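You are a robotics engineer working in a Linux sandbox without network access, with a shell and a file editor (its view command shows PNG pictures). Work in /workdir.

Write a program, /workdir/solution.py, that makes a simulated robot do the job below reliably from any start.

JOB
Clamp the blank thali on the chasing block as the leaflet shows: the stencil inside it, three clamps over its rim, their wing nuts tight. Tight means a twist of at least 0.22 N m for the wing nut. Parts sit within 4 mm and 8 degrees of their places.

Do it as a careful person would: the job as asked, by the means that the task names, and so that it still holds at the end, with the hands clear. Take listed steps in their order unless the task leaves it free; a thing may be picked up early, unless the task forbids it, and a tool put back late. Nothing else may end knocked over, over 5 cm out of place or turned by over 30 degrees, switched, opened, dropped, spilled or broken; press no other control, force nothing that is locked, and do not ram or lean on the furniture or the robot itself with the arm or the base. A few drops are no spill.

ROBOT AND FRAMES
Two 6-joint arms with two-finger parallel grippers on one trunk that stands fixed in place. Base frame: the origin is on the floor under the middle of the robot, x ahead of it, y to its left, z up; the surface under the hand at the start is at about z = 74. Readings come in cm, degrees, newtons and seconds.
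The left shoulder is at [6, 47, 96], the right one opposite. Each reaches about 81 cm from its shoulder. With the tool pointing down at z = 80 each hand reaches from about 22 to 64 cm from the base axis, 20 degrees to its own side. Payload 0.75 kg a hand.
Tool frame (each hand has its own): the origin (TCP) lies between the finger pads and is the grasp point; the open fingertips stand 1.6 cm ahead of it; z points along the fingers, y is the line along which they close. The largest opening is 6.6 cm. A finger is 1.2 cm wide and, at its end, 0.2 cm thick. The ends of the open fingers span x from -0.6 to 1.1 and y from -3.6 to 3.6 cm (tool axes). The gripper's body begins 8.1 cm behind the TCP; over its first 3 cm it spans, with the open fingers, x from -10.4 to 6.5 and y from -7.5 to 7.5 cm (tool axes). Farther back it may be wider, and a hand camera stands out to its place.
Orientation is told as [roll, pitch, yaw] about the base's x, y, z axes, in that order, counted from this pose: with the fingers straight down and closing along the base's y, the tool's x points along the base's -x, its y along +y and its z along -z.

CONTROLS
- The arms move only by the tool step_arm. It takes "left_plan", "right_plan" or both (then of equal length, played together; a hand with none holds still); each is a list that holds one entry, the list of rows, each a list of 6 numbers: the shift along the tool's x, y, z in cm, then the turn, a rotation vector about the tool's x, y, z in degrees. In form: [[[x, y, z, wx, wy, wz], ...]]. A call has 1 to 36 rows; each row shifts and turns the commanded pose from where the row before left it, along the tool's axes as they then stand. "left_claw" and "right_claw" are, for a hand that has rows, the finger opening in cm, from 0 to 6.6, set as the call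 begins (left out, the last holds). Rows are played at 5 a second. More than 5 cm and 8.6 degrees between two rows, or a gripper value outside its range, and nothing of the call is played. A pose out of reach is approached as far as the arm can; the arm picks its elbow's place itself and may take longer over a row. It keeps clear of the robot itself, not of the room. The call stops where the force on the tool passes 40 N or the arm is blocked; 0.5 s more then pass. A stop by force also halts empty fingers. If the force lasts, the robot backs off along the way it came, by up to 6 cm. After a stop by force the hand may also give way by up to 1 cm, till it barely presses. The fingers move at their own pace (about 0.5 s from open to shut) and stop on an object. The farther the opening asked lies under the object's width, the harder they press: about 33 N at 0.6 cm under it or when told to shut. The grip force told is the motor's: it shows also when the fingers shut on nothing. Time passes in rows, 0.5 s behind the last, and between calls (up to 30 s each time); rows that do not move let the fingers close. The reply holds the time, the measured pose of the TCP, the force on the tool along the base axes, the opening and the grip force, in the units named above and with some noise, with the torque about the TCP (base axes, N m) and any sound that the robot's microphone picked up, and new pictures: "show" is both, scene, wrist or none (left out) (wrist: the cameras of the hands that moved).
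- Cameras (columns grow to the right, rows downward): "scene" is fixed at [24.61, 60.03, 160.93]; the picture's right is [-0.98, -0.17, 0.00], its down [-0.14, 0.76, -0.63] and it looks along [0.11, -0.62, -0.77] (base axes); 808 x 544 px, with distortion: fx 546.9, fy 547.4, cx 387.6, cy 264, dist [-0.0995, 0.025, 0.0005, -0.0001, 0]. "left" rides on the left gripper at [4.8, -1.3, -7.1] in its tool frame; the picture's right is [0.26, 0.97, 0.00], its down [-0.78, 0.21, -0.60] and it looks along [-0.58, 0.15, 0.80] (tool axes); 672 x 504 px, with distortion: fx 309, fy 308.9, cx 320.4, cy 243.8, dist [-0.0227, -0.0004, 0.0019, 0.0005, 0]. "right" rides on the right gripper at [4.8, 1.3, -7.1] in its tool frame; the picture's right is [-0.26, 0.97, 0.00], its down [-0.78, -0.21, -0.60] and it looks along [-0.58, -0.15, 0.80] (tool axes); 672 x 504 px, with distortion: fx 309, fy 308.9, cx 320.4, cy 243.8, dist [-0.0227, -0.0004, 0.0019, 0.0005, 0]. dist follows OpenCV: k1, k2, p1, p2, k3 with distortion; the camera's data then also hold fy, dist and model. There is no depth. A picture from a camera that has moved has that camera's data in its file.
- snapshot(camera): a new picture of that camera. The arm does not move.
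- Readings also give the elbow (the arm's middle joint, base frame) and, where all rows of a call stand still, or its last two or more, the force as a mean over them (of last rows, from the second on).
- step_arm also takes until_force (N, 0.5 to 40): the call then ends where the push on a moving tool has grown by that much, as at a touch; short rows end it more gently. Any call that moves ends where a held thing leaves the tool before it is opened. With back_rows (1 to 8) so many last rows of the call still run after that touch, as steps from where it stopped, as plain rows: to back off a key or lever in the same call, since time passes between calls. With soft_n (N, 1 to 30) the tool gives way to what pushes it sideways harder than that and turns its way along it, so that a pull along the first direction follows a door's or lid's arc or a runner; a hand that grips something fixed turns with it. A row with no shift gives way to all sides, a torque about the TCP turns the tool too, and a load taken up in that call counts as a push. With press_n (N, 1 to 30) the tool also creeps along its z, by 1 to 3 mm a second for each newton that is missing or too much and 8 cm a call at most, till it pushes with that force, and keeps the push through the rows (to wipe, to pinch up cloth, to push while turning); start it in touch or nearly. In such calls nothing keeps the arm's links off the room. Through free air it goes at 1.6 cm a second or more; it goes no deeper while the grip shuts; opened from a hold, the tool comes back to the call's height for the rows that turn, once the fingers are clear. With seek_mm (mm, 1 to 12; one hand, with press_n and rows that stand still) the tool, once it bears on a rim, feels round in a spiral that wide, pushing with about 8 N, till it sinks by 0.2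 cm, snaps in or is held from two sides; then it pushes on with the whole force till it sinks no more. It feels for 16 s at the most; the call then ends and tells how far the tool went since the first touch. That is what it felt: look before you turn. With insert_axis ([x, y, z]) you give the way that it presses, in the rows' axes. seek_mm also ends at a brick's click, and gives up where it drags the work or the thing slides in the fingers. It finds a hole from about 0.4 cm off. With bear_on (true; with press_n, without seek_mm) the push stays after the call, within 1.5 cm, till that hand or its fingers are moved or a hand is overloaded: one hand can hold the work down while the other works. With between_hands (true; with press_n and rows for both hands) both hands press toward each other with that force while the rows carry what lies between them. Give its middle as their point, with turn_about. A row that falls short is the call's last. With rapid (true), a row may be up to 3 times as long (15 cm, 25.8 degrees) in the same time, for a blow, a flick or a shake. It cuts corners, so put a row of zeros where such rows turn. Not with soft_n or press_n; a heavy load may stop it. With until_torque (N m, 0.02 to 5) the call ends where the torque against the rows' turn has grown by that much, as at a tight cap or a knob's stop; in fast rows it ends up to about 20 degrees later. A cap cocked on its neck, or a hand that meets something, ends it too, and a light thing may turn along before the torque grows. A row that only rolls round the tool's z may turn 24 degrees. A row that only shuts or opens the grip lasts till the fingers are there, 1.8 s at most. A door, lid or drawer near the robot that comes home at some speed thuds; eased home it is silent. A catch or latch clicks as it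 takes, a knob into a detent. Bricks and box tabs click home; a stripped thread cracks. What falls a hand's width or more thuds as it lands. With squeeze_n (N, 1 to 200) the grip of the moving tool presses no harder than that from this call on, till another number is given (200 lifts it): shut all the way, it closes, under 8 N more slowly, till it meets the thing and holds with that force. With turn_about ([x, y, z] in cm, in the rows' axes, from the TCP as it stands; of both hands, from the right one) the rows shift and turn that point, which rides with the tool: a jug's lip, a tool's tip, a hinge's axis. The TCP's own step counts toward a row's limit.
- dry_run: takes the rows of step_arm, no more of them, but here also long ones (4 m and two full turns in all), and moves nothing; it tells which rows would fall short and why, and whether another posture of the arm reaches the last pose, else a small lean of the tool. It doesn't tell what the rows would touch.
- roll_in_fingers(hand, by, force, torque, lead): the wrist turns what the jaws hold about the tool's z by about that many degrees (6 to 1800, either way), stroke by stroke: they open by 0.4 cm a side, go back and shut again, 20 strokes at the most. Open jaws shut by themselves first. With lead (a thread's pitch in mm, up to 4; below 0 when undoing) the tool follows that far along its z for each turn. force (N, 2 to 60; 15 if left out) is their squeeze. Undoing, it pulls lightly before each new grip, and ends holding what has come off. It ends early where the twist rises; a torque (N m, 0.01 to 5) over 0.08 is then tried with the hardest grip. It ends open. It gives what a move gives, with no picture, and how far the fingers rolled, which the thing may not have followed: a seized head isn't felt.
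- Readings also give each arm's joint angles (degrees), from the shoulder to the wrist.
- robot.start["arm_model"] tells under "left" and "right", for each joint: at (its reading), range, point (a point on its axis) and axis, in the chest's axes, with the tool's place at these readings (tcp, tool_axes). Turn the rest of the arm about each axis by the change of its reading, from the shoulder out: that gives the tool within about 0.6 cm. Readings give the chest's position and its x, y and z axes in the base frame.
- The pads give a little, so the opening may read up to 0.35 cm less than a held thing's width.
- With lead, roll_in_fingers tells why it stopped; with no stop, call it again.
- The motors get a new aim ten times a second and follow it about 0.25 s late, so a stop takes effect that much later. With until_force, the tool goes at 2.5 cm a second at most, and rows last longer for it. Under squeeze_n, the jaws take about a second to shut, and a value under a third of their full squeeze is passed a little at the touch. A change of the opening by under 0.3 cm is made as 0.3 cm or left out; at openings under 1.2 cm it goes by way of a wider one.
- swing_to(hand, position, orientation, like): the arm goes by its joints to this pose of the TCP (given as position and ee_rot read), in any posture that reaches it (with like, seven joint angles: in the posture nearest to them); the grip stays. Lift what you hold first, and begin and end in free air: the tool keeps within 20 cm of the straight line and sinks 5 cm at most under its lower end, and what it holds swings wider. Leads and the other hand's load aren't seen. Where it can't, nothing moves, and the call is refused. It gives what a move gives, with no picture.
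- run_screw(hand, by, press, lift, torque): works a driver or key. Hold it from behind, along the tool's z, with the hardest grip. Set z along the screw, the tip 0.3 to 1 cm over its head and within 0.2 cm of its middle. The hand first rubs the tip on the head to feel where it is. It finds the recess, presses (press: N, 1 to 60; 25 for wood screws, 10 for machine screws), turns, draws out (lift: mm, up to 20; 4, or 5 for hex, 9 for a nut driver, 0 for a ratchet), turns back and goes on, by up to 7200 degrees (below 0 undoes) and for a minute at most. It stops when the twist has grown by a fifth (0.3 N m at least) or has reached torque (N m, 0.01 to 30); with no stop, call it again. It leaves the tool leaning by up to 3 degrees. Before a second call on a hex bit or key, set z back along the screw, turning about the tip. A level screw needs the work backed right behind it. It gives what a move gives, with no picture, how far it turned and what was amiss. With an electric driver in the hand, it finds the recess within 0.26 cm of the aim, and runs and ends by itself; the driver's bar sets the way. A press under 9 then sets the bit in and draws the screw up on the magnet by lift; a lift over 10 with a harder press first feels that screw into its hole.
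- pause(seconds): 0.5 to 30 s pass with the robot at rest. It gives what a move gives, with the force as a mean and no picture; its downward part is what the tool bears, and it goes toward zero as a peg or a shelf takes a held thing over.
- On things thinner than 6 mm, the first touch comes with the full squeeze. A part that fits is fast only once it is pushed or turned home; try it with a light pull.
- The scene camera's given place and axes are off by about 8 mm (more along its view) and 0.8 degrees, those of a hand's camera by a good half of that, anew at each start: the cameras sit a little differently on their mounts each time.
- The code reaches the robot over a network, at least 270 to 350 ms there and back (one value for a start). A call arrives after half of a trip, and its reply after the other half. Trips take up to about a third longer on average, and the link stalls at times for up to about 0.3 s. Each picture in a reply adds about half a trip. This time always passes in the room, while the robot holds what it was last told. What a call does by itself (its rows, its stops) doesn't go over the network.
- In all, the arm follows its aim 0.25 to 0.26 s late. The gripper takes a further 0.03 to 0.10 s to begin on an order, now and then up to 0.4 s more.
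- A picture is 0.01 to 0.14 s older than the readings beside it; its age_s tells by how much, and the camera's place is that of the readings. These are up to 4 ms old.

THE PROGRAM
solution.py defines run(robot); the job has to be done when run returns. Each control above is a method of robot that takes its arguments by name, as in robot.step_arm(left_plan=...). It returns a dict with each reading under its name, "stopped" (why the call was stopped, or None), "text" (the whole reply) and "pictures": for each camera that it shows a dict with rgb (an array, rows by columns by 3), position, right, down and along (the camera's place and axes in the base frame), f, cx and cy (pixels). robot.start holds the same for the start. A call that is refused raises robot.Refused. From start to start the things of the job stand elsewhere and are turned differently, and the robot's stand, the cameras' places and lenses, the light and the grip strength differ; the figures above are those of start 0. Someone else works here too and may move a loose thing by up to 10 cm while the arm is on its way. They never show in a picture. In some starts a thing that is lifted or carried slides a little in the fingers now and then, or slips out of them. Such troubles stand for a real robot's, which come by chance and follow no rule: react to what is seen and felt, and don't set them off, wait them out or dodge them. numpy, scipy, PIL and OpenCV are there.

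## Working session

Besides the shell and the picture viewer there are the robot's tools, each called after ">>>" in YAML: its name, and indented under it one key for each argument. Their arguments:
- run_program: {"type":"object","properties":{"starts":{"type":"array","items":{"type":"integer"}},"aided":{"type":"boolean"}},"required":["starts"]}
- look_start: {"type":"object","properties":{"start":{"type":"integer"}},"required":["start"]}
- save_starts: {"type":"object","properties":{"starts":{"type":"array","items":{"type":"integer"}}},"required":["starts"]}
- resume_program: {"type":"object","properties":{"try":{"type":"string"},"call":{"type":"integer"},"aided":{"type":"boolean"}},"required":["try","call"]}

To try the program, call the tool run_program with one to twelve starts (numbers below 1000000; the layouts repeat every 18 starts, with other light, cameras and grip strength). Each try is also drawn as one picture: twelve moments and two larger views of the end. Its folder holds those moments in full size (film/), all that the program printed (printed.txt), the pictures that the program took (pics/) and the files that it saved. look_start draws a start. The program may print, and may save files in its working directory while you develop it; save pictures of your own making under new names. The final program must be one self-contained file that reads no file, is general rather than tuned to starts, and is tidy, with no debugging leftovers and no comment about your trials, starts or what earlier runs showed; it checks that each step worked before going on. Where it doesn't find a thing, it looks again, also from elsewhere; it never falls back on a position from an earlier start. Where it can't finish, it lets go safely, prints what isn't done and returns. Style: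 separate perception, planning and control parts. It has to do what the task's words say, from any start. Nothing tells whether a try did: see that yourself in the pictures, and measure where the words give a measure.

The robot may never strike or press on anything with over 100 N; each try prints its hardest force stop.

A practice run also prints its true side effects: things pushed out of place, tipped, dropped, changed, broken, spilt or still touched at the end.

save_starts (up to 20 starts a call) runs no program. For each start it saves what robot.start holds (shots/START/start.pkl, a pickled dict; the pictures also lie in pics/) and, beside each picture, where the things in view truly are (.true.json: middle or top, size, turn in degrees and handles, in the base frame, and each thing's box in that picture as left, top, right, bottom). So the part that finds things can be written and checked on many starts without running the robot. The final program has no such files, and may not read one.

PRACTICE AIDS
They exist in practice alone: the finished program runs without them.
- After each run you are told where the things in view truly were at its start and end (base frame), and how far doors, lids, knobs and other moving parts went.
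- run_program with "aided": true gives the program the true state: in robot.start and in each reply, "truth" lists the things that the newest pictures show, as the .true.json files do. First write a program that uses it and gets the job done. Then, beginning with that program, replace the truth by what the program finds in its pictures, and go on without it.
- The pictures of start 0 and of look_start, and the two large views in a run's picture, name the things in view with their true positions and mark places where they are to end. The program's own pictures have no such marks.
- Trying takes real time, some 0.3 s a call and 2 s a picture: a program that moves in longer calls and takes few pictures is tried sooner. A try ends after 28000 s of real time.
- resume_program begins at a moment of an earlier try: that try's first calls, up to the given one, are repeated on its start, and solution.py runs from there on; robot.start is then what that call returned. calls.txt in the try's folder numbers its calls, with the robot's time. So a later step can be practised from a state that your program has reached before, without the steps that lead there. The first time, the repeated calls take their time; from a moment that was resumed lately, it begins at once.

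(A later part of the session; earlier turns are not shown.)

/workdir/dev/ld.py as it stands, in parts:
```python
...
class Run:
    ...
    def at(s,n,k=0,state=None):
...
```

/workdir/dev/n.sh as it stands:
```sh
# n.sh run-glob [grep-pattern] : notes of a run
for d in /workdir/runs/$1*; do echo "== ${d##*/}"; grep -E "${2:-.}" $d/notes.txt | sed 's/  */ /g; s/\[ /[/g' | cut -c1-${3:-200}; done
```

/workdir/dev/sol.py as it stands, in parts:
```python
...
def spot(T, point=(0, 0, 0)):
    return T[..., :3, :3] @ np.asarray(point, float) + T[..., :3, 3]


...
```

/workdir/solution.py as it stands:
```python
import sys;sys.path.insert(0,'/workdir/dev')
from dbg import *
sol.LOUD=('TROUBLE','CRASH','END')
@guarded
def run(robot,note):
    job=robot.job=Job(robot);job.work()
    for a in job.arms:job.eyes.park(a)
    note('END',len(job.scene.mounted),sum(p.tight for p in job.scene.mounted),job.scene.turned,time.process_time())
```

View /workdir/view/g.png

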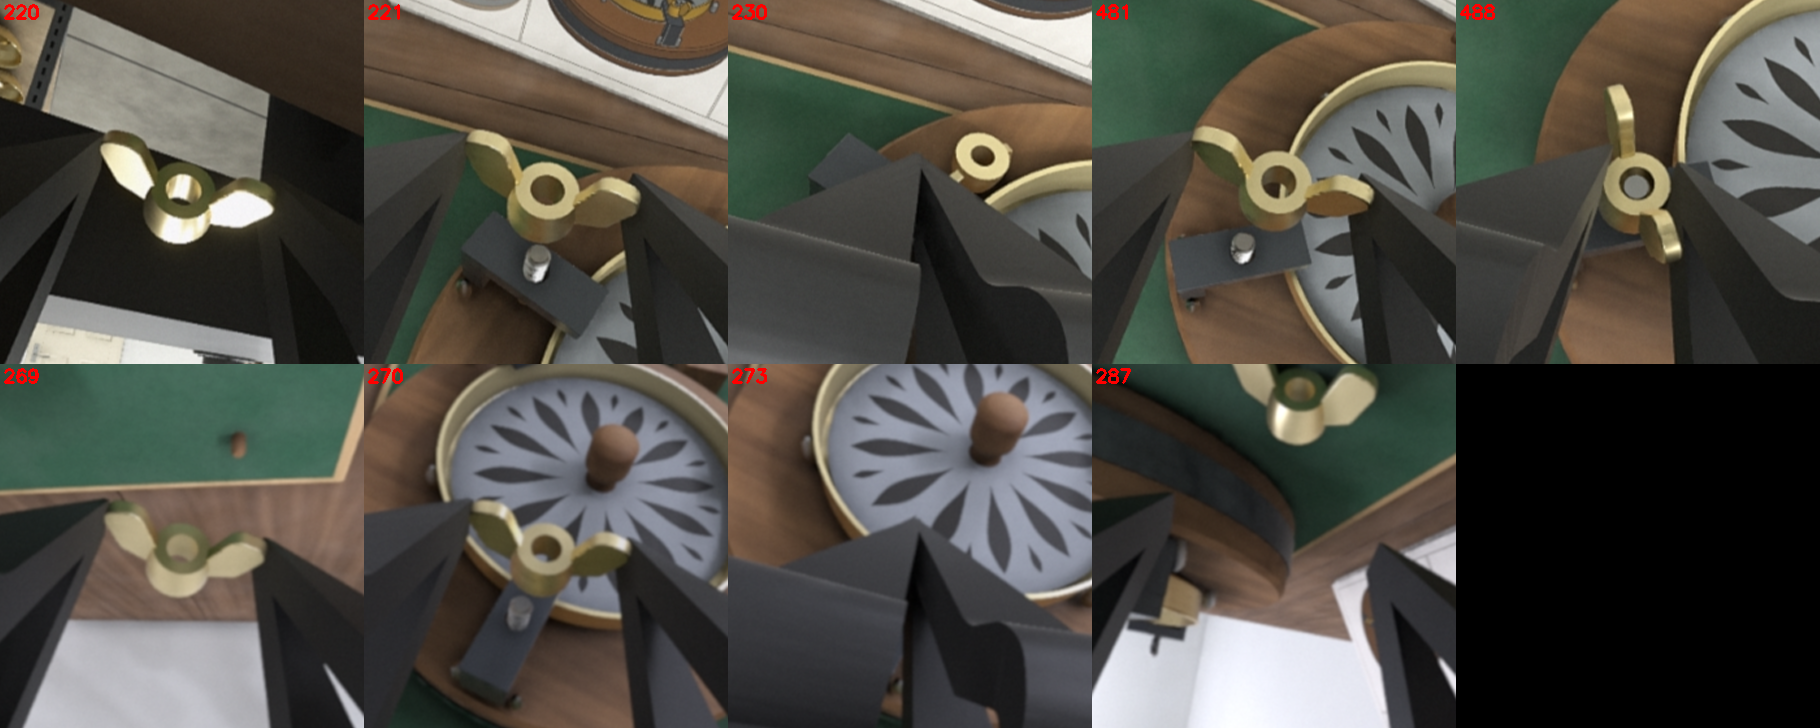

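```bash
cd /workdir && dev/n.sh 024_start0 'fork|blocked|nut 0| block ' 100 | awk '($1>265 && $1<290)'; dev/n.sh 024_start12 'fork|blocked|nut 0|wring' 100 | awk '($1>293 && $1<356) || ($1>705 && $1<762)'; python3 - <<'EOF'
import sys;sys.path.insert(0,'/workdir/dev')
from ld import *
r=Run('024_start12')
for n in list(range(742,749))+[798,799,800,801]:
    j=r.at(n);a=j.arms[0];print(n,a.joints,spot(a.tool),(r.L[n][2]['stopped'] or '')[:60])
EOF
```

```text
267 block 0.75 47 [-0.08 -0.09 0.5 1.21 2.57 0.49]
268 block 0.75 31 [0.09 -0.07 -0.07 0.29 0.01 0.2 ]
268 nut 0.71 -0.11 [-0.01 -0.02 8.65] 0.99
273 fork 0 [-0.01 0.07 -0.09] -37.60 124.43 0.05 None
277 block 0.76 55 [0.19 0.07 0.07 -0.19 2. -0.77]
277 nut 0.77 -55.34 [0.02 0. 8.51] 0.68
282 fork 1 [-0.03 0.01 -0.08] -54.91 124.29 0.08 None
286 block 0.72 70 [0. -0. -0.02 0.8 -1.51 -2.78]
286 nut 0.24 -23.49 [0.04 0.08 8.82] 4.40
287 block 0.74 202 [0.04 0.03 -0. 0.11 0.06 3.52]
289 SEAT wing nut 0.54 [-0.13 -0.13 -0. -2.66 -1.14 -75.34]
297 nut 0.72 0.65 [0.02 0.17 8.69] 0.23
303 fork 0 [-0.16 -0.23 -0.05] -132.28 113.85 -0.02 stopped in row 22 (l
307 nut 0.71 -16.42 [0.01 0.16 8.55] 0.68
312 fork 1 [0.01 -0.02 0.07] -105.73 110.65 0.10 stopped in row 20 (l
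316 nut 0.72 -9.47 [0.02 0.12 8.48] 0.44
321 fork 2 [-0.05 0.02 -0.23] -113.85 124.07 0.01 None
325 nut 0.73 3.34 [0.06 0.14 8.35] 0.85
330 fork 3 [0.01 0.01 -0.04] -115.00 106.35 0.06 stopped in row 20 (l
334 nut 0.70 -11.54 [0.02 0.12 8.35] 0.92
340 fork 4 [-0.11 -0.1 -0.28] -116.42 124.85 -0.01 None
344 nut 0.71 -15.04 [0.05 0.09 8.3 ] 0.62
348 fork 5 [0.04 -0.08 0.05] -96.79 123.97 0.20 None
352 nut 0.31 -78.21 [0.15 -0. 8.44] 4.74
355 SEAT wing nut 0.82 [0.02 -0.03 -0. -0.02 0.27 -48.05]
706 fork 11 [0.03 -0.18 -0.07] -108.55 124.84 0.09 None
710 nut 0.76 -1.59 [0.01 0.1 7.89] 0.68
715 fork 12 [-0.12 0.13 0.03] -108.41 105.58 -0.06 stopped in row 32 (l
720 wring 2 71.56 0.87 0.40 0.40 None
721 wring 4 73.88 0.89 0.40 0.41 None
722 wring 6 76.33 0.93 0.41 0.41 None
723 wring 8 78.27 0.95 0.39 0.39 None
724 wring 10 80.72 0.97 0.38 0.39 None
725 wring 12 84.30 0.00 0.09 0.09 None
726 wring 16 88.93 0.00 -0.02 0.01 None
727 wring 20 93.70 0.00 -0.03 0.00 None
728 wring 24 97.69 0.00 0.01 0.05 None
729 wring 28 102.16 0.00 -0.01 0.03 None
730 wring 32 106.61 0.00 -0.04 0.01 None
731 wring 36 110.95 0.00 -0.03 0.02 None
732 wring 40 114.80 0.00 -0.01 0.03 None
733 wring 44 119.24 0.00 -0.04 0.02 None
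734 wring 48 123.20 0.00 0.01 0.07 None
735 wring 52 127.26 0.00 0.02 0.08 None
736 wring 56 131.39 0.00 0.02 0.02 None
737 wring 60 135.61 0.00 -0.01 0.05 None
738 wring 64 139.15 0.00 0.01 0.06 None
739 wring 68 142.58 0.00 0.01 0.06 None
740 wring 72 146.51 0.00 0.02 0.08 None
741 wring 76 149.81 0.00 0.02 -0.03 None
742 wring 80 152.92 0.00 -0.00 0.05 None
743 wring 84 157.15 0.00 0.01 0.05 None
744 wring 88 160.87 0.00 0.04 0.00 None
745 wring 92 164.63 0.00 0.04 0.08 None
754 nut 0.80 -0.54 [-0.03 0.05 7.99] 0.64
761 blocked [1.49 -1.31 7.67]
742 [-35.66  66.16  16.72 -11.91  95.63 152.92] [52.42  8.64 86.85] 
743 [-35.56  67.3   14.69 -12.02  97.51 157.15] [52.24  8.87 86.72] 
744 [-35.5   67.72  14.64 -12.11  98.   160.87] [52.08  9.03 86.31] 
745 [-35.51  68.45  12.47 -12.12 100.15 164.63] [51.85  9.21 86.68] 
746 [-35.52  67.71  12.97 -12.09 100.32 164.8 ] [51.79  9.25 87.19] 
747 [-35.61  68.26  11.54 -12.36 100.93 164.74] [51.74  9.08 87.36] 
748 [-35.47  68.42  11.17 -12.36 101.14 164.74] [51.83  9.2  87.38] 
798 [ -39.     51.27   20.24   -0.24   87.61 -128.83] [ 54.68   7.48 100.96] 
799 [ -39.01   51.35   20.29   -0.23   87.64 -128.82] [ 54.67   7.48 100.85] 
800 [ -39.01   51.24   20.56   -0.23   87.47 -128.82] [ 54.67   7.48 100.82] 
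801 [-15.1   39.76  21.9    0.42 116.47 -16.51] [ 55.1   33.89 109.52] stopped in row 20 (left hand): the arm was blocked; the comm
```

```bash
cd /workdir && ls && wc -l src/*.py && cat build.py && cat src/a_head.py src/b_geometry.py
```

```text
build.py
dev
pics
runs
shots
solution.py
src
start0
view
   18 src/a_head.py
  119 src/b_geometry.py
  345 src/c_models.py
  251 src/d_perception.py
  304 src/e_finding.py
  109 src/f_planning.py
  265 src/g_tasks.py
  177 src/h_control.py
  463 src/i_job.py
 2051 total
import sys,glob
# build.py [devscript]  -> solution.py (final if no devscript is given); always refreshes dev/sol.py
src='\n\n\n'.join(open(f).read().strip('\n') for f in sorted(glob.glob('/workdir/src/*.py')))+'\n'
open('/workdir/dev/sol.py','w').write(src)
if len(sys.argv)>1:
    open('/workdir/solution.py','w').write("import sys;sys.path.insert(0,'/workdir/dev')\n"+open(sys.argv[1]).read())
else: open('/workdir/solution.py','w').write(src)
"""Clamp the thali on the chasing block: thali, stencil, three clamps, three wing nuts.

The hand cameras find every part by fitting its edges. The block serves as a turntable: both
hands turn it so that each stud comes within reach. Lengths are in cm, angles in degrees.
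"""
from contextlib import suppress
from dataclasses import dataclass, field, replace
from functools import cache, cached_property

import cv2
import numpy as np
from numpy.linalg import inv, norm
from scipy.spatial import ConvexHull
from scipy.spatial.transform import Rotation


class Trouble(Exception):
    """A step did not work out; the caller may look again and retry."""
# ======================================================================================
# Geometry and kinematics (poses are 4 x 4 matrices; most functions also take stacks)
# ======================================================================================

def rot(axis, degrees):
    a = np.radians(degrees)
    i, j = {'x': (1, 2), 'y': (2, 0), 'z': (0, 1)}[axis]
    T = np.zeros(np.shape(a) + (4, 4)) + np.eye(4)
    T[..., i, i] = T[..., j, j] = np.cos(a)
    T[..., j, i], T[..., i, j] = np.sin(a), -np.sin(a)
    return T


def shift(x=0., y=0., z=0.):
    p = np.stack(np.broadcast_arrays(x, y, z), -1)
    T = np.zeros(p.shape[:-1] + (4, 4)) + np.eye(4)
    T[..., :3, 3] = p
    return T


def frame(R, p):
    T = shift(*np.moveaxis(np.asarray(p, float), -1, 0)) + np.zeros(np.shape(R)[:-2] + (4, 4))
    T[..., :3, :3] = R
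    return T


def twist(x):
    """Pose from a shift and a rotation vector."""
    x = np.asarray(x, float)
    return frame(Rotation.from_rotvec(x[..., 3:], degrees=True).as_matrix(), x[..., :3])


def untwist(T):
    return np.concatenate([T[..., :3, 3], Rotation.from_matrix(T[..., :3, :3]).as_rotvec(degrees=True)], -1)


def apply(T, points):
    return points @ np.swapaxes(T[..., :3, :3], -1, -2) + T[..., None, :3, 3]


def spot(T, point=(0, 0, 0)):
    return T[..., :3, :3] @ np.asarray(point, float) + T[..., :3, 3]


def unit(v):
    return v / np.maximum(norm(v, axis=-1, keepdims=True), 1e-9)


def wrap(angle, period=360):
    return (angle + period / 2) % period - period / 2


def bearing(v):
    return np.degrees(np.arctan2(v[..., 1], v[..., 0]))


def yaw(T):
    return bearing(T[..., :2, 0])


def arccos(c):
    return np.degrees(np.arccos(np.clip(c, -1, 1)))


def tilt(T):
    return arccos(T[..., 2, 2])


def swing(a, b):
    """The least turn that takes direction a to direction b."""
    a, b = unit(np.asarray(a, float)), unit(np.asarray(b, float))
    v = unit(np.cross(a, b)) * arccos((a * b).sum(-1))[..., None]
    return twist(np.concatenate([0 * v, v], -1))


def grid(*axes):
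    return [a.ravel() for a in np.meshgrid(*axes, indexing='ij')]


def span(limit, step):
    n = round(limit / step)
    return np.arange(-n, n + 1) * step


def jacobian(f, x, h=1e-3):
    y = f(x)
    return y, np.stack([(f(x + h * e) - y) / h for e in np.eye(len(x))], -1)


def adjoint(T):
    """The matrix that turns a small twist into the same motion as the frame T sees it."""
    return jacobian(lambda x: untwist(inv(T) @ twist(x) @ T), np.zeros(6))[1]


UP = np.array([0., 0, 1])
DOWN = rot('y', 180)
SIDES = ('left', 'right')
SHOULDER = {'left': np.array([6., 47, 96]), 'right': np.array([6., -47, 96])}
ELBOW_OFFSET, LINK, HAND_LENGTH = 5.955, 30., 19.98


def forward(side, q):
    a = np.moveaxis(q, -1, 0)
    return (shift(*SHOULDER[side]) @ rot('z', a[0]) @ rot('y', a[1]) @ shift(ELBOW_OFFSET, 0, LINK)
            @ rot('y', a[2]) @ shift(z=LINK) @ rot('z', a[3]) @ rot('y', a[4]) @ rot('z', a[5])
            @ shift(z=HAND_LENGTH))


def inverse(side, T):
    """Elbow-up joint angles; a pose out of reach gives a stretched elbow."""
    wrist = spot(T, (0, 0, -HAND_LENGTH)) - SHOULDER[side]
    upper, skew = np.hypot(ELBOW_OFFSET, LINK), np.degrees(np.arctan2(ELBOW_OFFSET, LINK))
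    bend = np.radians(arccos(((wrist ** 2).sum(-1) - upper ** 2 - LINK ** 2) / (2 * upper * LINK)))
    waist, elbow = bearing(wrist), np.degrees(bend) + skew
    shoulder = arccos(unit(wrist)[..., 2]) - skew - np.degrees(
        np.arctan2(LINK * np.sin(bend), upper + LINK * np.cos(bend)))
    W = rot('y', -shoulder - elbow) @ rot('z', -waist) @ T
    return np.stack([waist, shoulder, elbow, bearing(W[..., :2, 2]), tilt(W),
                     np.degrees(np.arctan2(W[..., 2, 1], -W[..., 2, 0]))], -1)
```

```bash
cd /workdir && cat src/c_models.py
```

```text
# ======================================================================================
# Models of the things and of the hand
# ======================================================================================

def ring(r, z, n, x=0., y=0.):
    a = np.arange(n) * 2 * np.pi / n
    return np.c_[x + r * np.cos(a), y + r * np.sin(a), np.full(n, z)]


def corners(xs, ys, zs):
    return np.stack(grid(xs, ys, zs), -1).astype(float)


class Shape:
    """Edges to look for in pictures, and convex solids that hide things and must not be hit."""

    def __init__(self, step=1.):
        self.step, self.solids, self.cones = step, [], []
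        self.points, self.tangents = np.zeros((0, 3)), np.zeros((0, 3))

    def add(self, points, tangents):
        self.points, self.tangents = np.r_[self.points, points], np.r_[self.tangents, unit(tangents)]

    def line(self, *knots):
        for a, b in zip(np.array(knots, float), np.array(knots[1:], float)):
            n = max(1, round(norm(b - a) / self.step))
            self.add(a + (np.arange(n)[:, None] + .5) / n * (b - a), np.tile(b - a, (n, 1)))

    def circle(self, r, z, x=0., y=0.):
        p = ring(r, z, max(10, int(2 * np.pi * r / self.step)), x, y)
        self.add(p, np.cross(UP, p - (x, y, z)))

    def solid(self, vertices):
        self.solids.append(np.array(vertices, float))
        return self

    def cone(self, r0, z0, r1, z1, x=0., y=0., marks=0, sides=12):
        """A round solid whose outline is looked for at so many heights."""
        self.cones += [(x, y, r0 + t * (r1 - r0), z0 + t * (z1 - z0), (r1 - r0) / (z1 - z0))
                       for t in (np.arange(marks) + .5) / max(marks, 1)]
        self.solid(np.r_[ring(r0, z0, sides, x, y), ring(r1, z1, sides, x, y)])

    @cached_property
    def faces(self):
        return [np.unique(ConvexHull(v).equations.round(4), axis=0) for v in self.solids]

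    @cached_property
    def vertices(self):
        return np.concatenate(self.solids)

    @cached_property
    def middle(self):
        return (self.vertices.min(0) + self.vertices.max(0)) / 2

    def hides(self, eye, points):
        planes = np.concatenate(self.faces)
        starts = np.cumsum([0] + [len(f) for f in self.faces[:-1]])
        rate = (eye - points) @ planes[:, :3].T
        t = -(points @ planes[:, :3].T + planes[:, 3] + .02) / np.where(np.abs(rate) < 1e-9, 1e-9, rate)
        enter = np.maximum.reduceat(np.where(rate < 0, t, 0), starts, 1)
        leave = np.minimum.reduceat(np.where(rate >= 0, t, 1), starts, 1)
        return (np.maximum(enter, 0) < np.minimum(leave, 1)).any(1)

    def edges(self, eye):
        """The edge points that show from the eye, and their directions."""
        points, tangents = [self.points], [self.tangents]
        if self.cones:
            x, y, r, z, slope = np.array(self.cones).T
            toward = eye[:2] - np.c_[x, y]
            half = arccos((r + slope * (eye[2] - z)) / norm(toward, axis=1))
            for a in np.radians([bearing(toward) - half, bearing(toward) + half]):
                points.append(np.c_[x + r * np.cos(a), y + r * np.sin(a), z])
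                tangents.append(unit(np.c_[slope * np.cos(a), slope * np.sin(a), np.ones(len(a))]))
        points, tangents = np.concatenate(points), np.concatenate(tangents)
        shown = ~self.hides(eye, points)
        return points[shown], tangents[shown]

    def distance(self, points, horizon=7.):
        """Signed distance from the solids, up to the horizon."""
        result = np.full(len(points), horizon)

        def within(vertices, p):
            return ((p > vertices.min(0) - horizon) & (p < vertices.max(0) + horizon)).all(1)

        near = np.flatnonzero(within(self.vertices, points))
        for vertices, planes in zip(self.solids, self.faces):
            i = near[within(vertices, points[near])]
            result[i] = np.minimum(result[i], (points[i] @ planes[:, :3].T + planes[:, 3]).max(1))
        return result


TABLE_HEIGHT, BOARD_HEIGHT = 74., 1.2
RACK, RACK_HEIGHT = ((-11.85, -8.1), (-33.5, -16.5)), 2.2
BLOCK_RADIUS, BLOCK_TOP, PAD_TOP = 13.5, 4.5, 4.8
STUD_CIRCLE, STUD_TOP, CLAMP_TOP = 10.29, 9.4, 7.7
STUDS = rot('z', np.array([0, 120, 240])) @ shift(STUD_CIRCLE)
THALI_RADIUS, THALI_WALL, THALI_HEIGHT, THALI_FLOOR = 8.5, .2, 2., .2
STENCIL_RADIUS, KNOB_RADIUS, KNOB_TOP, LEAF_PITCH = 7.95, 1.18, 3.4, 30
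CLAMP_NOSE, CLAMP_HEEL, CLAMP_HEIGHT, CLAMP_BAR = -2.6, 2.7, 3.2, .9
WING = np.array([(.83, .26), (1.68, .7), (2.09, 1.75), (2.11, 2.04), (1.93, 2.29), (1.56, 2.41),
                 (1.17, 2.3), (.7, 1.24)])
NUT_LEAD, THREAD_PITCH = 1., .125
FINGER_TIP, FINGER_MIDDLE, OPEN = 1.6, .25, 6.6
PADS = shift(FINGER_MIDDLE, 0, FINGER_TIP - .6)


def block_shape(studs=True):
    s = Shape(.6)
    for r, z in ((BLOCK_RADIUS, BLOCK_TOP - .29), (8., PAD_TOP), (BLOCK_RADIUS, 3.), (BLOCK_RADIUS, 1.)):
        s.circle(r, z)
    s.cone(BLOCK_RADIUS, 0, BLOCK_RADIUS, BLOCK_TOP - .29, sides=48)
    s.cone(BLOCK_RADIUS, BLOCK_TOP - .29, BLOCK_RADIUS - .29, BLOCK_TOP, sides=48)
    for stud in STUDS if studs else ():
        x, y, _ = spot(stud)
        s.cone(.39, BLOCK_TOP, .39, STUD_TOP - .08, x, y, marks=20)
        s.circle(.32, STUD_TOP, x, y)
        for place, height in (((2.2, 1.4, 0), 1.), ((2.2, -1.4, 0), 1.), ((-5.785, 7.803, 0), .8)):
            s.cone(.29, BLOCK_TOP, .29, BLOCK_TOP + height, *spot(stud, place)[:2], marks=4, sides=8)
    return s


def board_shape():
    """The felt board with its frame, the rack and the pegs; x points away from the robot."""
    s = Shape(.5)
    for (x0, x1), (y0, y1), z in (((-14.4, 14.4), (-35.4, 35.4), 0), (*RACK, 0), (*RACK, RACK_HEIGHT)):
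        s.line((x0, y0, z), (x1, y0, z), (x1, y1, z), (x0, y1, z), (x0, y0, z))
    s.solid(corners((-15, 15), (-36, 36), (-BOARD_HEIGHT, 0)))
    s.solid(corners(*RACK, (0, RACK_HEIGHT)))
    s.solid(corners((-10.3, -9.7), (-32, -18), (RACK_HEIGHT, 3.2)))
    for y in (17, 24.5, 32):
        s.cone(.3, 0, .3, .8, -10, y, sides=8)
        s.circle(.3, .8, -10, y)
    return s


def thali_shape():
    s = Shape(.35)
    inner = THALI_RADIUS - THALI_WALL
    s.circle(THALI_RADIUS, THALI_HEIGHT - .03)
    s.circle(8.33, .1)
    s.cone(8.1, 0, 8.1, THALI_FLOOR, sides=24)
    section = ((8.15, 0), (8.33, 0), (inner + .04, THALI_HEIGHT), (THALI_RADIUS, THALI_HEIGHT))
    wall = np.stack([ring(r, z, 24) for r, z in section], 1)
    for k in range(24):
        s.solid(np.r_[wall[k - 1], wall[k]])
    return s


def stencil_shape(leaves=True):
    s = Shape(.4)
    s.circle(STENCIL_RADIUS, .15)
    s.cone(STENCIL_RADIUS, 0, STENCIL_RADIUS, .15, sides=24)
    s.cone(.75, .15, .75, 1.4)
    s.cone(KNOB_RADIUS, 1.4, KNOB_RADIUS, 2.85, marks=8)
    s.cone(KNOB_RADIUS, 2.85, .7, KNOB_TOP)
    leaf = np.array([(2.4, 0, .15), (3.5, .3, .15), (4.5, .5, .15), (5.3, .57, .15), (6.1, .35, .15), (6.92, 0, .15)])
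    for angle in range(0, 360 * leaves, LEAF_PITCH):
        for sign in (-1, 1):
            s.line(*apply(rot('z', angle), leaf * (1, sign, 1)))
    return s


def clamp_shape():
    s = Shape(.2)
    under, inner = CLAMP_HEIGHT - CLAMP_BAR, CLAMP_HEEL - 1
    outline = [(CLAMP_NOSE, CLAMP_HEIGHT), (CLAMP_HEEL, CLAMP_HEIGHT), (CLAMP_HEEL, 0), (inner, 0),
               (inner, under), (CLAMP_NOSE, under)]
    for y in (-1, 1):
        s.line(*[(x, y, z) for x, z in outline + outline[:1]])
    for x, z in outline:
        s.line((x, -1, z), (x, 1, z))
    s.circle(.46, CLAMP_HEIGHT)
    s.circle(.46, under)
    s.solid(corners((CLAMP_NOSE, CLAMP_HEEL), (-1, 1), (under, CLAMP_HEIGHT)))
    return s.solid(corners((inner, CLAMP_HEEL), (-1, 1), (0, CLAMP_HEIGHT)))


def nut_shape():
    s = Shape(.16)
    for r, z in ((.95, 0), (.82, 1.2), (.415, 0), (.415, 1.2)):
        s.circle(r, z)
    s.cone(.95, 0, .82, 1.2, marks=7, sides=16)
    for sign in (-1, 1):
        faces = [[(sign * x, y, z) for x, z in WING] for y in (-.175, .175)]
        s.line(*faces[0])
        s.line(*faces[1])
        s.solid(faces[0] + faces[1])
    return s


def finger_point(gap, sign, x, y, z):
    """A point of one finger: x from its middle line, y outward from its pad."""
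    return FINGER_MIDDLE + x, sign * (gap / 2 + y + .101 * (FINGER_TIP - z)), z


def finger_section(gap, sign, back):
    """The four corners of a finger so far behind its tip."""
    z, thick = FINGER_TIP - back, .196 + .342 * min(back, 6)
    return np.array([finger_point(gap, sign, x, y, z) for x, y in (
        (-.484 - .364 * min(back, 5.5), 0), (.484 + .22 * back, 0),
        (.484 + .2 * back, thick), (-.484 - .2 * back, thick))])


def finger_shape(gap):
    s = Shape(.22)
    for sign in (-1, 1):
        tip, low, high = (finger_section(gap, sign, back) for back in (0, 3.2, 5.5))
        s.line(tip[1], tip[0], high[0])
        s.line(tip[2], low[2])
        s.solid(np.r_[tip, high, finger_section(gap, sign, 7.6)])
        knuckle = [(2 + x, sign * (gap / 2 + y), -5 + z) for x, z, _ in ring(1.1, 0, 8) for y in (.2, 2.7)]
        s.solid(knuckle + [(x, sign * (gap / 2 + y), z) for x, z in ((-1.9, -6), (1.3, -8)) for y in (.2, 2.9)])
    return s


def finger_balls(gap, backs):
    """Corners of the fingers as rows of x, y, z and the room that each of these points needs."""
    balls = np.array([(*p, .12 * back) for sign in (-1, 1) for back in backs for p in finger_section(1, sign, back)])
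    return balls + np.multiply.outer(np.subtract(gap, 1) / 2, np.sign(balls) * (0, 1, 0, 0))


def hand_balls(side, gap):
    body = [(2, y, -5, 1.9) for y in span(4.4, 2.2)]
    body += [(x, y, -8.5, 2.3) for x in (-1, 1) for y in span(6.3, 2.1)]
    body += [(x, y, -11.3, 2.4) for x in (-5, -7.2, -9.4) for y in (-1.2, 1.2)]
    body += [(5.4, 1.3 if side == 'right' else -1.3, -7.9, 2.3)] + [(0, 0, z, 4.8) for z in (-13, -16.5, -20)]
    fingers = finger_balls(gap, (0, .5, 1, 1.6, 2.3, 3, 4, 5, 6, 7))
    return np.concatenate([fingers, np.broadcast_to(body, np.shape(gap) + np.shape(body))], -2)


def hand_shape():
    """A hull round the whole hand, for the other one to keep away from."""
    boxes = (((-3.3, 3.3), (-8.6, 8.6), (-6.2, -10.8)), ((-11.8, -3), (-3.6, 3.6), (-9, -13.7)),
             ((3, 7.7), (-3.6, 3.6), (-5.6, -10.2)), ((-4, 4), (-4, 4), (-10, -25)), ((-.5, 1), (-2, 2), (0, FINGER_TIP)))
    return Shape().solid(np.concatenate([corners(*box) for box in boxes]))


def room_shape():
    """The robot's own trunk and shoulder posts."""
    s = Shape().solid(corners((-30, 16.9), (-70, 70), (0, 83.5)))
    for x, y, z in SHOULDER.values():
        s.cone(10, 83, 8, z + 4, x, y)
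    return s


BLOCK, BLOCK_RIMS, BOARD, ROOM = block_shape(), block_shape(studs=False), board_shape(), room_shape()
THALI, STENCIL, CLAMP, NUT, HAND = thali_shape(), stencil_shape(), clamp_shape(), nut_shape(), hand_shape()
TABLE = Shape().solid(corners((-200, 200), (-200, 200), (-30, -BOARD_HEIGHT)))
UNSEEN = Shape().solid(corners((0, 200), (-200, 200), (70, 87))).solid(corners((60, 200), (-200, 200), (70, 101)))
CLUTTER = Shape().solid(corners((-35, 15), (-60, 60), (0, 3.3)))
LEAFLET_ZONE = Shape().solid([(x, y, z) for x, z in ((15, -2), (22, 26), (60, 26), (60, -2)) for y in (-36, 36)])


@dataclass(frozen=True)
class Colour:
    hue: tuple
    tolerance: tuple
    brightness: tuple

    def likeness(self, tones):
        low, high = self.brightness
        bright = np.clip(np.minimum(tones[..., 2] - low, high - tones[..., 2]) / .2 + .5, 0, 1)
        off = (((tones[..., :2] - self.hue) / self.tolerance) ** 2).sum(-1)
        return (bright / (1 + off ** 2)).astype(np.float32)


FELT = Colour((-.37, .2), (.17, .15), (3.5, 5.2))
BRASS = Colour((.04, .28), (.075, .14), (4.45, 6))
STEEL = Colour((-.04, -.04), (.08, .09), (4.7, 6))
BLACK_STEEL = Colour((-.04, -.06), (.11, .12), (3, 5))


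@dataclass
class Pinch:
    """Pairs of opposite spots on a part; the tool may pitch about the line that joins them."""
    pairs: np.ndarray
    flaw: float = 0.
    spares: tuple = (1.3, .6)
    depths: tuple = (.55, .9)
    leans: tuple = (-15, 0, 15)
    slides: tuple = (0,)


def turned(pair, *angles):
    return apply(rot('z', np.array(angles)), np.array(pair, float))


@dataclass(eq=False)
class Kind:
    """A kind of part. Heights are the block's for the seat, and counted from the seat for the rest."""
    name: str
    shape: Shape
    colour: Colour
    radius: float
    count: int
    seat_height: float
    seat_pitch: float
    hover: float
    entry: float
    pinches: list
    rests: tuple = ((0, 0, 1),)
    lookalikes: tuple = ()

    @property
    def small(self):
        return self.count > 1

    def seats(self, stud):
        """Every right pose on the block."""
        centre = np.eye(4) if stud is None else STUDS[stud]
        return centre @ shift(z=self.seat_height) @ rot('z', np.arange(0, 360, self.seat_pitch))

    def sits(self, stud, pose):
        """Whether a pose on the block is close enough to a right one."""
        off = inv(self.seats(stud)) @ pose
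        square = self.seat_pitch < LEAF_PITCH or np.abs(yaw(off)).min() < 6
        nut = self.seat_height > CLAMP_TOP
        return square and norm(off[0, :2, 3]) < .33 and off[0, 2, 3] < .35 + .25 * nut and tilt(off[0]) < 4 + 6 * nut


def turn_about(point, axis, degrees):
    return shift(*point) @ twist(np.r_[0, 0, 0, degrees * unit(np.array(axis))]) @ shift(*-np.array(point))


THALIS = Kind('thali', THALI, BRASS, 8., 1, PAD_TOP, 10, 1.2, 6.,
              [Pinch(turned([(8.26, 0, 1.55), (8.46, 0, 1.55)], *range(0, 360, 15)), 0, (2.2,), (1.,), (0,))])
STENCILS = Kind('stencil', STENCIL, STEEL, 8., 1, PAD_TOP + THALI_FLOOR, LEAF_PITCH, 2.4, 6.,
                [Pinch(turned([(-KNOB_RADIUS, 0, 2.15), (KNOB_RADIUS, 0, 2.15)], *range(0, 180, 15)), 0, (2.2,), (.8,), (0,))])
CLAMPS = Kind('clamp', CLAMP, BLACK_STEEL, 1.6, 3, BLOCK_TOP, 360, 2.95, 5.5,
              [Pinch([[(1.9, -1, 2.6), (1.9, 1, 2.6)]]),
               Pinch([[(x, -1, 2.9), (x, 1, 2.9)] for x in (.6, -1.2)], .5, depths=(.55,)),
               Pinch([[(CLAMP_NOSE, 0, 2.8), (CLAMP_HEEL, 0, 2.8)]], .6),
               Pinch([[(-1.2, 0, 2.3), (-1.2, 0, 3.2)], [(2.2, 0, 0), (2.2, 0, 3.2)], [(1.7, 0, 1), (2.7, 0, 1)]], .8,
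                     depths=(.7,))],
              ((.47, 0, .88), (0, 1, 0), (0, -1, 0), (-1, 0, 0)),
              [turn_about((.05, 0, 2.75), axis, 180) for axis in np.eye(3)] + [turn_about((2.7, 0, 3.2), (1, 0, 1), 180)])
NUTS = Kind('wing nut', NUT, BRASS, 1.2, 3, STUD_TOP - NUT_LEAD, 15, 1.35, 3.5,
            [Pinch([[(-2.1, 0, 1.85), (2.1, 0, 1.85)]], depths=(.8,), leans=span(21, 7), slides=span(.4, .2)),
             Pinch(turned([(0, -.89, .6), (0, .89, .6)], 0, -25, 25), .3, depths=(.45,)),
             Pinch(turned([(-1.7, 0, .75), (2.05, 0, 2.1)], 0, 180), 1.5, depths=(.55,)),
             Pinch(turned([(.75, 0, 0), (1.4, 0, 2.38)], 0, 180), 1.5, depths=(.55,)),
             Pinch(turned([(1.5, -.17, 1.6), (1.5, .17, 1.6)], 0, 180), 1., depths=(.55,))],
            ((0, 0, 1), (0, 1, -.2), (0, -1, -.2)),
            [turn_about((0, 0, 1.2), (1, 0, 0), angle) for angle in (-50, 50)])
KINDS = (THALIS, STENCILS, CLAMPS, NUTS)
```

```bash
cd /workdir && cat src/d_perception.py
```

```text
# ======================================================================================
# Perception: edge fitting
# ======================================================================================

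def picture_pose(picture):
    axes = np.c_[picture['right'], picture['down'], picture['along']]
    return frame(Rotation.from_matrix(axes).as_matrix(), picture['position'])


def contrast(change):
    """Strength of a change of log colour; hue counts for more than brightness."""
    grey = change.mean(-1, keepdims=True)
    return np.sqrt(grey[..., 0] ** 2 + 3 * ((change - grey) ** 2).sum(-1))


def edge_weight(strength):
    return np.clip((strength - .03) / .12, 0, 1)


def edge_maps(image, spread):
    """Blurred edge evidence for each of eight directions."""
    dx, dy = (cv2.Sobel(image, -1, *order, ksize=3) / 4 for order in ((1, 0), (0, 1)))
    angles = np.arange(8, dtype=np.float32) * np.float32(np.pi / 8)
    maps = np.array([contrast(dx * np.cos(a) + dy * np.sin(a)) for a in angles])
    maps = (edge_weight(maps) * (maps > .88 * maps.max(0))).astype(np.float32)
    disc = cv2.getStructuringElement(cv2.MORPH_ELLIPSE, (2 * spread + 1,) * 2)
    maps = np.array([cv2.GaussianBlur(cv2.dilate(m, disc), (0, 0), .7 * spread) for m in maps])
    return maps - .5 * maps.mean(0)


def edge_direction(tangent):
    return np.round(np.arctan2(tangent[..., 0], -tangent[..., 1]) * 8 / np.pi).astype(int) % 8


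class View:
    """A picture with its lens, its pose, and the mask of what the fingers hide."""

    def __init__(self, picture, pose, cast=0.):
        self.rgb, self.pose, self.cast = np.asarray(picture['rgb']), pose, cast
        self.focal = np.array([picture['f'], picture.get('fy', picture['f'])])
        self.centre = np.array([picture['cx'], picture['cy']])
        self.lens = np.array(picture.get('dist', np.zeros(5)), float)
        self.hidden = np.zeros(self.rgb.shape[:2], np.uint8)

    @cached_property
    def image(self):
        return cv2.GaussianBlur(np.log(self.rgb.astype(np.float32) + 25), (0, 0), .7)

    @cached_property
    def tones(self):
        """Red over green, green over blue and brightness, less the camera's cast."""
        r, g, b = np.moveaxis(cv2.GaussianBlur(np.log(self.rgb.astype(np.float32) + 12), (0, 0), 1.2), -1, 0)
        return np.stack([r - g, g - b, (r + g + b) / 3], -1) - np.float32(self.cast)

    def pixels(self, points):
        """Where points, given in the camera's frame, show."""
        x = np.clip(points[..., :2] / np.maximum(points[..., 2:], .3), -20, 20)
        r = np.minimum((x * x).sum(-1, keepdims=True), 4)
        k1, k2, p1, p2, _ = self.lens
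        p = np.array([p2, p1])
        return (x * (1 + k1 * r + k2 * r * r + 2 * (x @ p)[..., None]) + r * p) * self.focal + self.centre

    def project(self, points):
        return self.pixels(apply(inv(self.pose), points))

    def cells(self, pixels):
        """Rows and columns of pixels, and whether they are in plain view."""
        size = np.array(self.hidden.shape[::-1])
        inside = ((pixels > 3) & (pixels < size - 4)).all(-1)
        column, row = np.moveaxis(np.where(inside[..., None], pixels, 0).round().astype(int), -1, 0)
        return row, column, inside & (self.hidden[row, column] == 0)

    def silhouette(self, shape, pose, grow=0):
        mask = np.zeros_like(self.hidden)
        for solid in shape.solids:
            cv2.fillConvexPoly(mask, cv2.convexHull(self.project(apply(pose, solid)).round().astype(np.int32)), 1)
        return cv2.dilate(mask, np.ones((2 * grow + 1,) * 2, np.uint8))

    def edges(self, shape, pose, others):
        """The shape's edge points that neither it nor the other (shape, pose) things hide."""
        points, tangents = shape.edges(spot(inv(pose) @ self.pose))
        seen = apply(inv(self.pose) @ pose, points)
        keep = np.flatnonzero((seen[:, 2] > 1) & self.cells(self.pixels(seen))[2])
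        for other, place in others:
            keep = keep[~other.hides(spot(inv(place) @ self.pose), apply(inv(place) @ pose, points[keep]))]
        return points[keep], tangents[keep]

    def match(self, pose, points, tangents, reach):
        """For each model point: how far off the picture's edge is, its weight, and the Jacobian."""
        M = inv(self.pose) @ pose
        seen = apply(M, points)
        at = self.pixels(seen)
        slopes = np.stack([(self.pixels(seen + .01 * M[:3, k]) - at) / .01 for k in range(3)], -1)
        along = unit(np.einsum('nij,nj->ni', slopes, tangents))
        across = np.c_[-along[:, 1], along[:, 0]]
        steps = np.arange(-reach - 2, reach + 2.1)
        probes = (at[:, None, None] + steps[:, None, None] * across[:, None, None]
                  + np.array([[-1.5], [0], [1.5]]) * along[:, None, None]).astype(np.float32)
        colours = cv2.remap(self.image, probes.reshape(len(at), -1, 2), None, cv2.INTER_LINEAR,
                            borderMode=cv2.BORDER_REPLICATE).reshape(len(at), -1, 3, 3).mean(2)
        strength = contrast(colours[:, 2:] - colours[:, :-2])
        inner, steps = strength[:, 1:-1], steps[2:-2]
        merit = ((inner >= strength[:, :-2]) & (inner >= strength[:, 2:])) * np.sqrt(inner)
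        merit = merit * np.exp(-.7 * (steps / reach) ** 2)
        i, j = np.arange(len(at)), merit.argmax(1)
        a, b, c = strength[i, j], strength[i, j + 1], strength[i, j + 2]
        miss = steps[j] + np.clip(.5 * (a - c) / np.minimum(a - 2 * b + c, -1e-6), -.5, .5)
        pull = np.einsum('nij,ni->nj', slopes, across)
        return miss, edge_weight(b) * (merit[i, j] > 0), np.c_[pull, np.radians(np.cross(points, pull))], across


@dataclass
class Fit:
    pose: np.ndarray
    quality: float = 0.
    count: int = 0
    information: np.ndarray = field(default_factory=lambda: np.zeros((6, 6)))


def fit(views, shape, pose, reaches=(8, 5, 3, 2, 2), slack=(1, 8), others=(), about=None):
    """Pull the shape's edges onto those of the pictures. Slack is the doubt about the given pose,
    as a shift and a turn of the shape, or else of the frame that it is held about."""
    size, prior = 6 + 2 * len(views), pose
    drift = np.full(size - 6, 1.5 if len(views) > 1 else .01)
    stiffness = np.diag(1 / np.r_[np.broadcast_to(np.reshape(slack, (2, -1)), (2, 3)).ravel(), drift])
    if about is not None:
        stiffness[:6, :6] = stiffness[:6, :6] @ adjoint(inv(pose) @ about)
    stiffness = stiffness.T @ stiffness
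    for reach in reaches:
        rows = []
        for k, view in enumerate(views):
            points, tangents = view.edges(shape, pose, others)
            if len(points):
                miss, weight, J, across = view.match(pose, points, tangents, reach)
                rows.append(np.c_[miss, weight, J, np.kron(np.eye(len(views))[k], across)])
        if not rows:
            return Fit(pose)
        rows = np.concatenate(rows)
        miss, weight, J = rows[:, 0], rows[:, 1], rows[:, 2:]
        strayed, x = np.r_[untwist(inv(prior) @ pose), 0 * drift], np.zeros(size)
        for scale in (1, .6, .35, .25):
            weighted = J.T * weight / (1 + ((miss - J @ x) / max(.6, scale * reach)) ** 2) ** 2
            x = np.linalg.solve(weighted @ J + stiffness, weighted @ miss - stiffness @ strayed)
        pose = pose @ twist(x[:6])
    quality = (weight * np.exp(-.5 * (miss - J @ x) ** 2)).sum() / (len(miss) + 5)
    return Fit(pose, quality, len(miss), (weighted @ J)[:6, :6])


def best(fits):
    return max(fits, key=lambda f: f.quality)


def distinct(poses, scores, count, shape, apart):
    """The best poses, leaving out those that hardly differ from a better one."""
    marks = apply(poses, shape.middle + corners(*[(-1, 1)] * 3) * np.ptp(shape.vertices, axis=0) / 3)
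    scores, chosen = scores.copy(), []
    while len(chosen) < count and np.isfinite(scores).any():
        chosen.append(scores.argmax())
        scores[norm(marks - marks[chosen[-1]], axis=-1).mean(-1) < apart] = -np.inf
    return poses[chosen]


def search(view, shape, poses, count, apart, spread=3, others=()):
    """Those of many similar poses whose edges agree best with the picture."""
    typical = poses[len(poses) // 2]
    points, tangents = shape.edges(spot(inv(typical) @ view.pose))
    for other, place in others:
        keep = ~other.hides(spot(inv(place) @ view.pose), apply(inv(place) @ typical, points))
        points, tangents = points[keep], tangents[keep]
    every = len(points) // 200 + 1
    maps, scores = edge_maps(view.image, spread), []
    for M in np.array_split(inv(view.pose) @ poses, len(poses) // 2000 + 1):
        at = view.pixels(apply(M, points[::every]))
        ahead = view.pixels(apply(M, (points + .05 * tangents)[::every]))
        row, column, shown = view.cells(at)
        scores.append((maps[edge_direction(ahead - at), row, column] * shown).sum(1) / (shown.sum(1) + 20))
    return distinct(poses, np.concatenate(scores), count, shape, apart)


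# ======================================================================================
# Perception: calibration
# ======================================================================================

def camera_mount(pictures, nominal):
    """The camera's true pose on the tool, from how the open fingers show in several pictures."""
    view = View(dict(pictures[0], rgb=np.max([p['rgb'] for p in pictures], 0)), nominal)
    fingers = finger_shape(OPEN)
    guesses = search(view, fingers, shift(*grid(span(1.5, .1), span(1.5, .1), span(2.4, .3))), 6, .25)
    found = best(fit([view], fingers, guess, slack=(1, .7)) for guess in guesses)
    return inv(found.pose) @ nominal, found.quality


def block_in(view, guess, doubt):
    """Search a picture for the block, which stands within about so many cm of the guess."""
    step = np.clip(doubt / 20, .5, 1)
    places = guess @ shift(*grid(span(doubt, step), span(doubt, step), span(3, 1.5)))
    rims = [fit([view], BLOCK_RIMS, place, (16, 12, 8, 5, 3, 2), (3, 5))
            for place in search(view, BLOCK_RIMS, places, 8, 2., spread=4)]
    rim = max(rims, key=lambda f: f.quality * min(f.count, 150)).pose
    turns = rim @ rot('z', np.arange(-60, 60, 4))
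    scores = np.array([fit([view], BLOCK, turned, (6,), (.1, 2)).quality for turned in turns])
    return best(fit([view], BLOCK, turned, slack=(1, 4)) for turned in distinct(turns, scores, 4, BLOCK, 1.))


class Calibration:
    """Kalman filter over both arms' joint errors and the block's place, fed by sightings of the block."""
    ARM = {'left': 0, 'right': 8}

    def __init__(self):
        self.state = np.r_[np.zeros(16), 0, 0, TABLE_HEIGHT + BOARD_HEIGHT, 0]
        self.doubt = np.diag(np.r_[[1, 1, 1.5, 3.5, 3.5, 4, .7, .7] * 2, 100, 100, .3, 100] ** 2)
        self.mount = {}

    def offsets(self, side):
        return self.state[self.ARM[side]:][:6]

    def camera_on_tool(self, side, state=None):
        errors = (self.state if state is None else state)[self.ARM[side]:]
        return rot('x', errors[6]) @ rot('y', errors[7]) @ self.mount[side]

    def camera(self, side, joints, state=None):
        errors = (self.state if state is None else state)[self.ARM[side]:]
        return forward(side, joints + errors[:6]) @ self.camera_on_tool(side, state)

    def block(self, state=None):
        x, y, z, turn = (self.state if state is None else state)[16:]
        return shift(x, y, z) @ rot('z', turn)

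    def block_moved(self, pose, distance, angle):
        self.state[[16, 17, 19]] = *pose[:2, 3], self.state[19] + wrap(yaw(pose) - self.state[19])
        self.doubt[[16, 17, 19], [16, 17, 19]] += np.array([distance, distance, angle]) ** 2

    def update(self, side, joints, seen, information):
        """Take in the block's pose as the camera saw it."""
        def miss(state):
            return untwist(inv(seen) @ inv(self.camera(side, joints, state)) @ self.block(state))

        shake = adjoint(seen)
        noise = inv(.1 * information + 1e-4 * np.eye(6)) + shake @ np.diag([.06] * 3 + [.15] * 3) ** 2 @ shake.T
        state = self.state
        for _ in range(3):
            error, J = jacobian(miss, state)
            error = error + J @ (self.state - state)
            spread = J @ self.doubt @ J.T + noise
            surprise = error @ np.linalg.solve(spread, error)
            if surprise > 40:
                self.block_moved(self.block(), .3, 1.5)
                spread = J @ self.doubt @ J.T + noise * surprise / 20
            gain = self.doubt @ J.T @ inv(spread)
            state = self.state - gain @ error
        self.state, self.doubt = state, self.doubt - gain @ spread @ gain.T
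```

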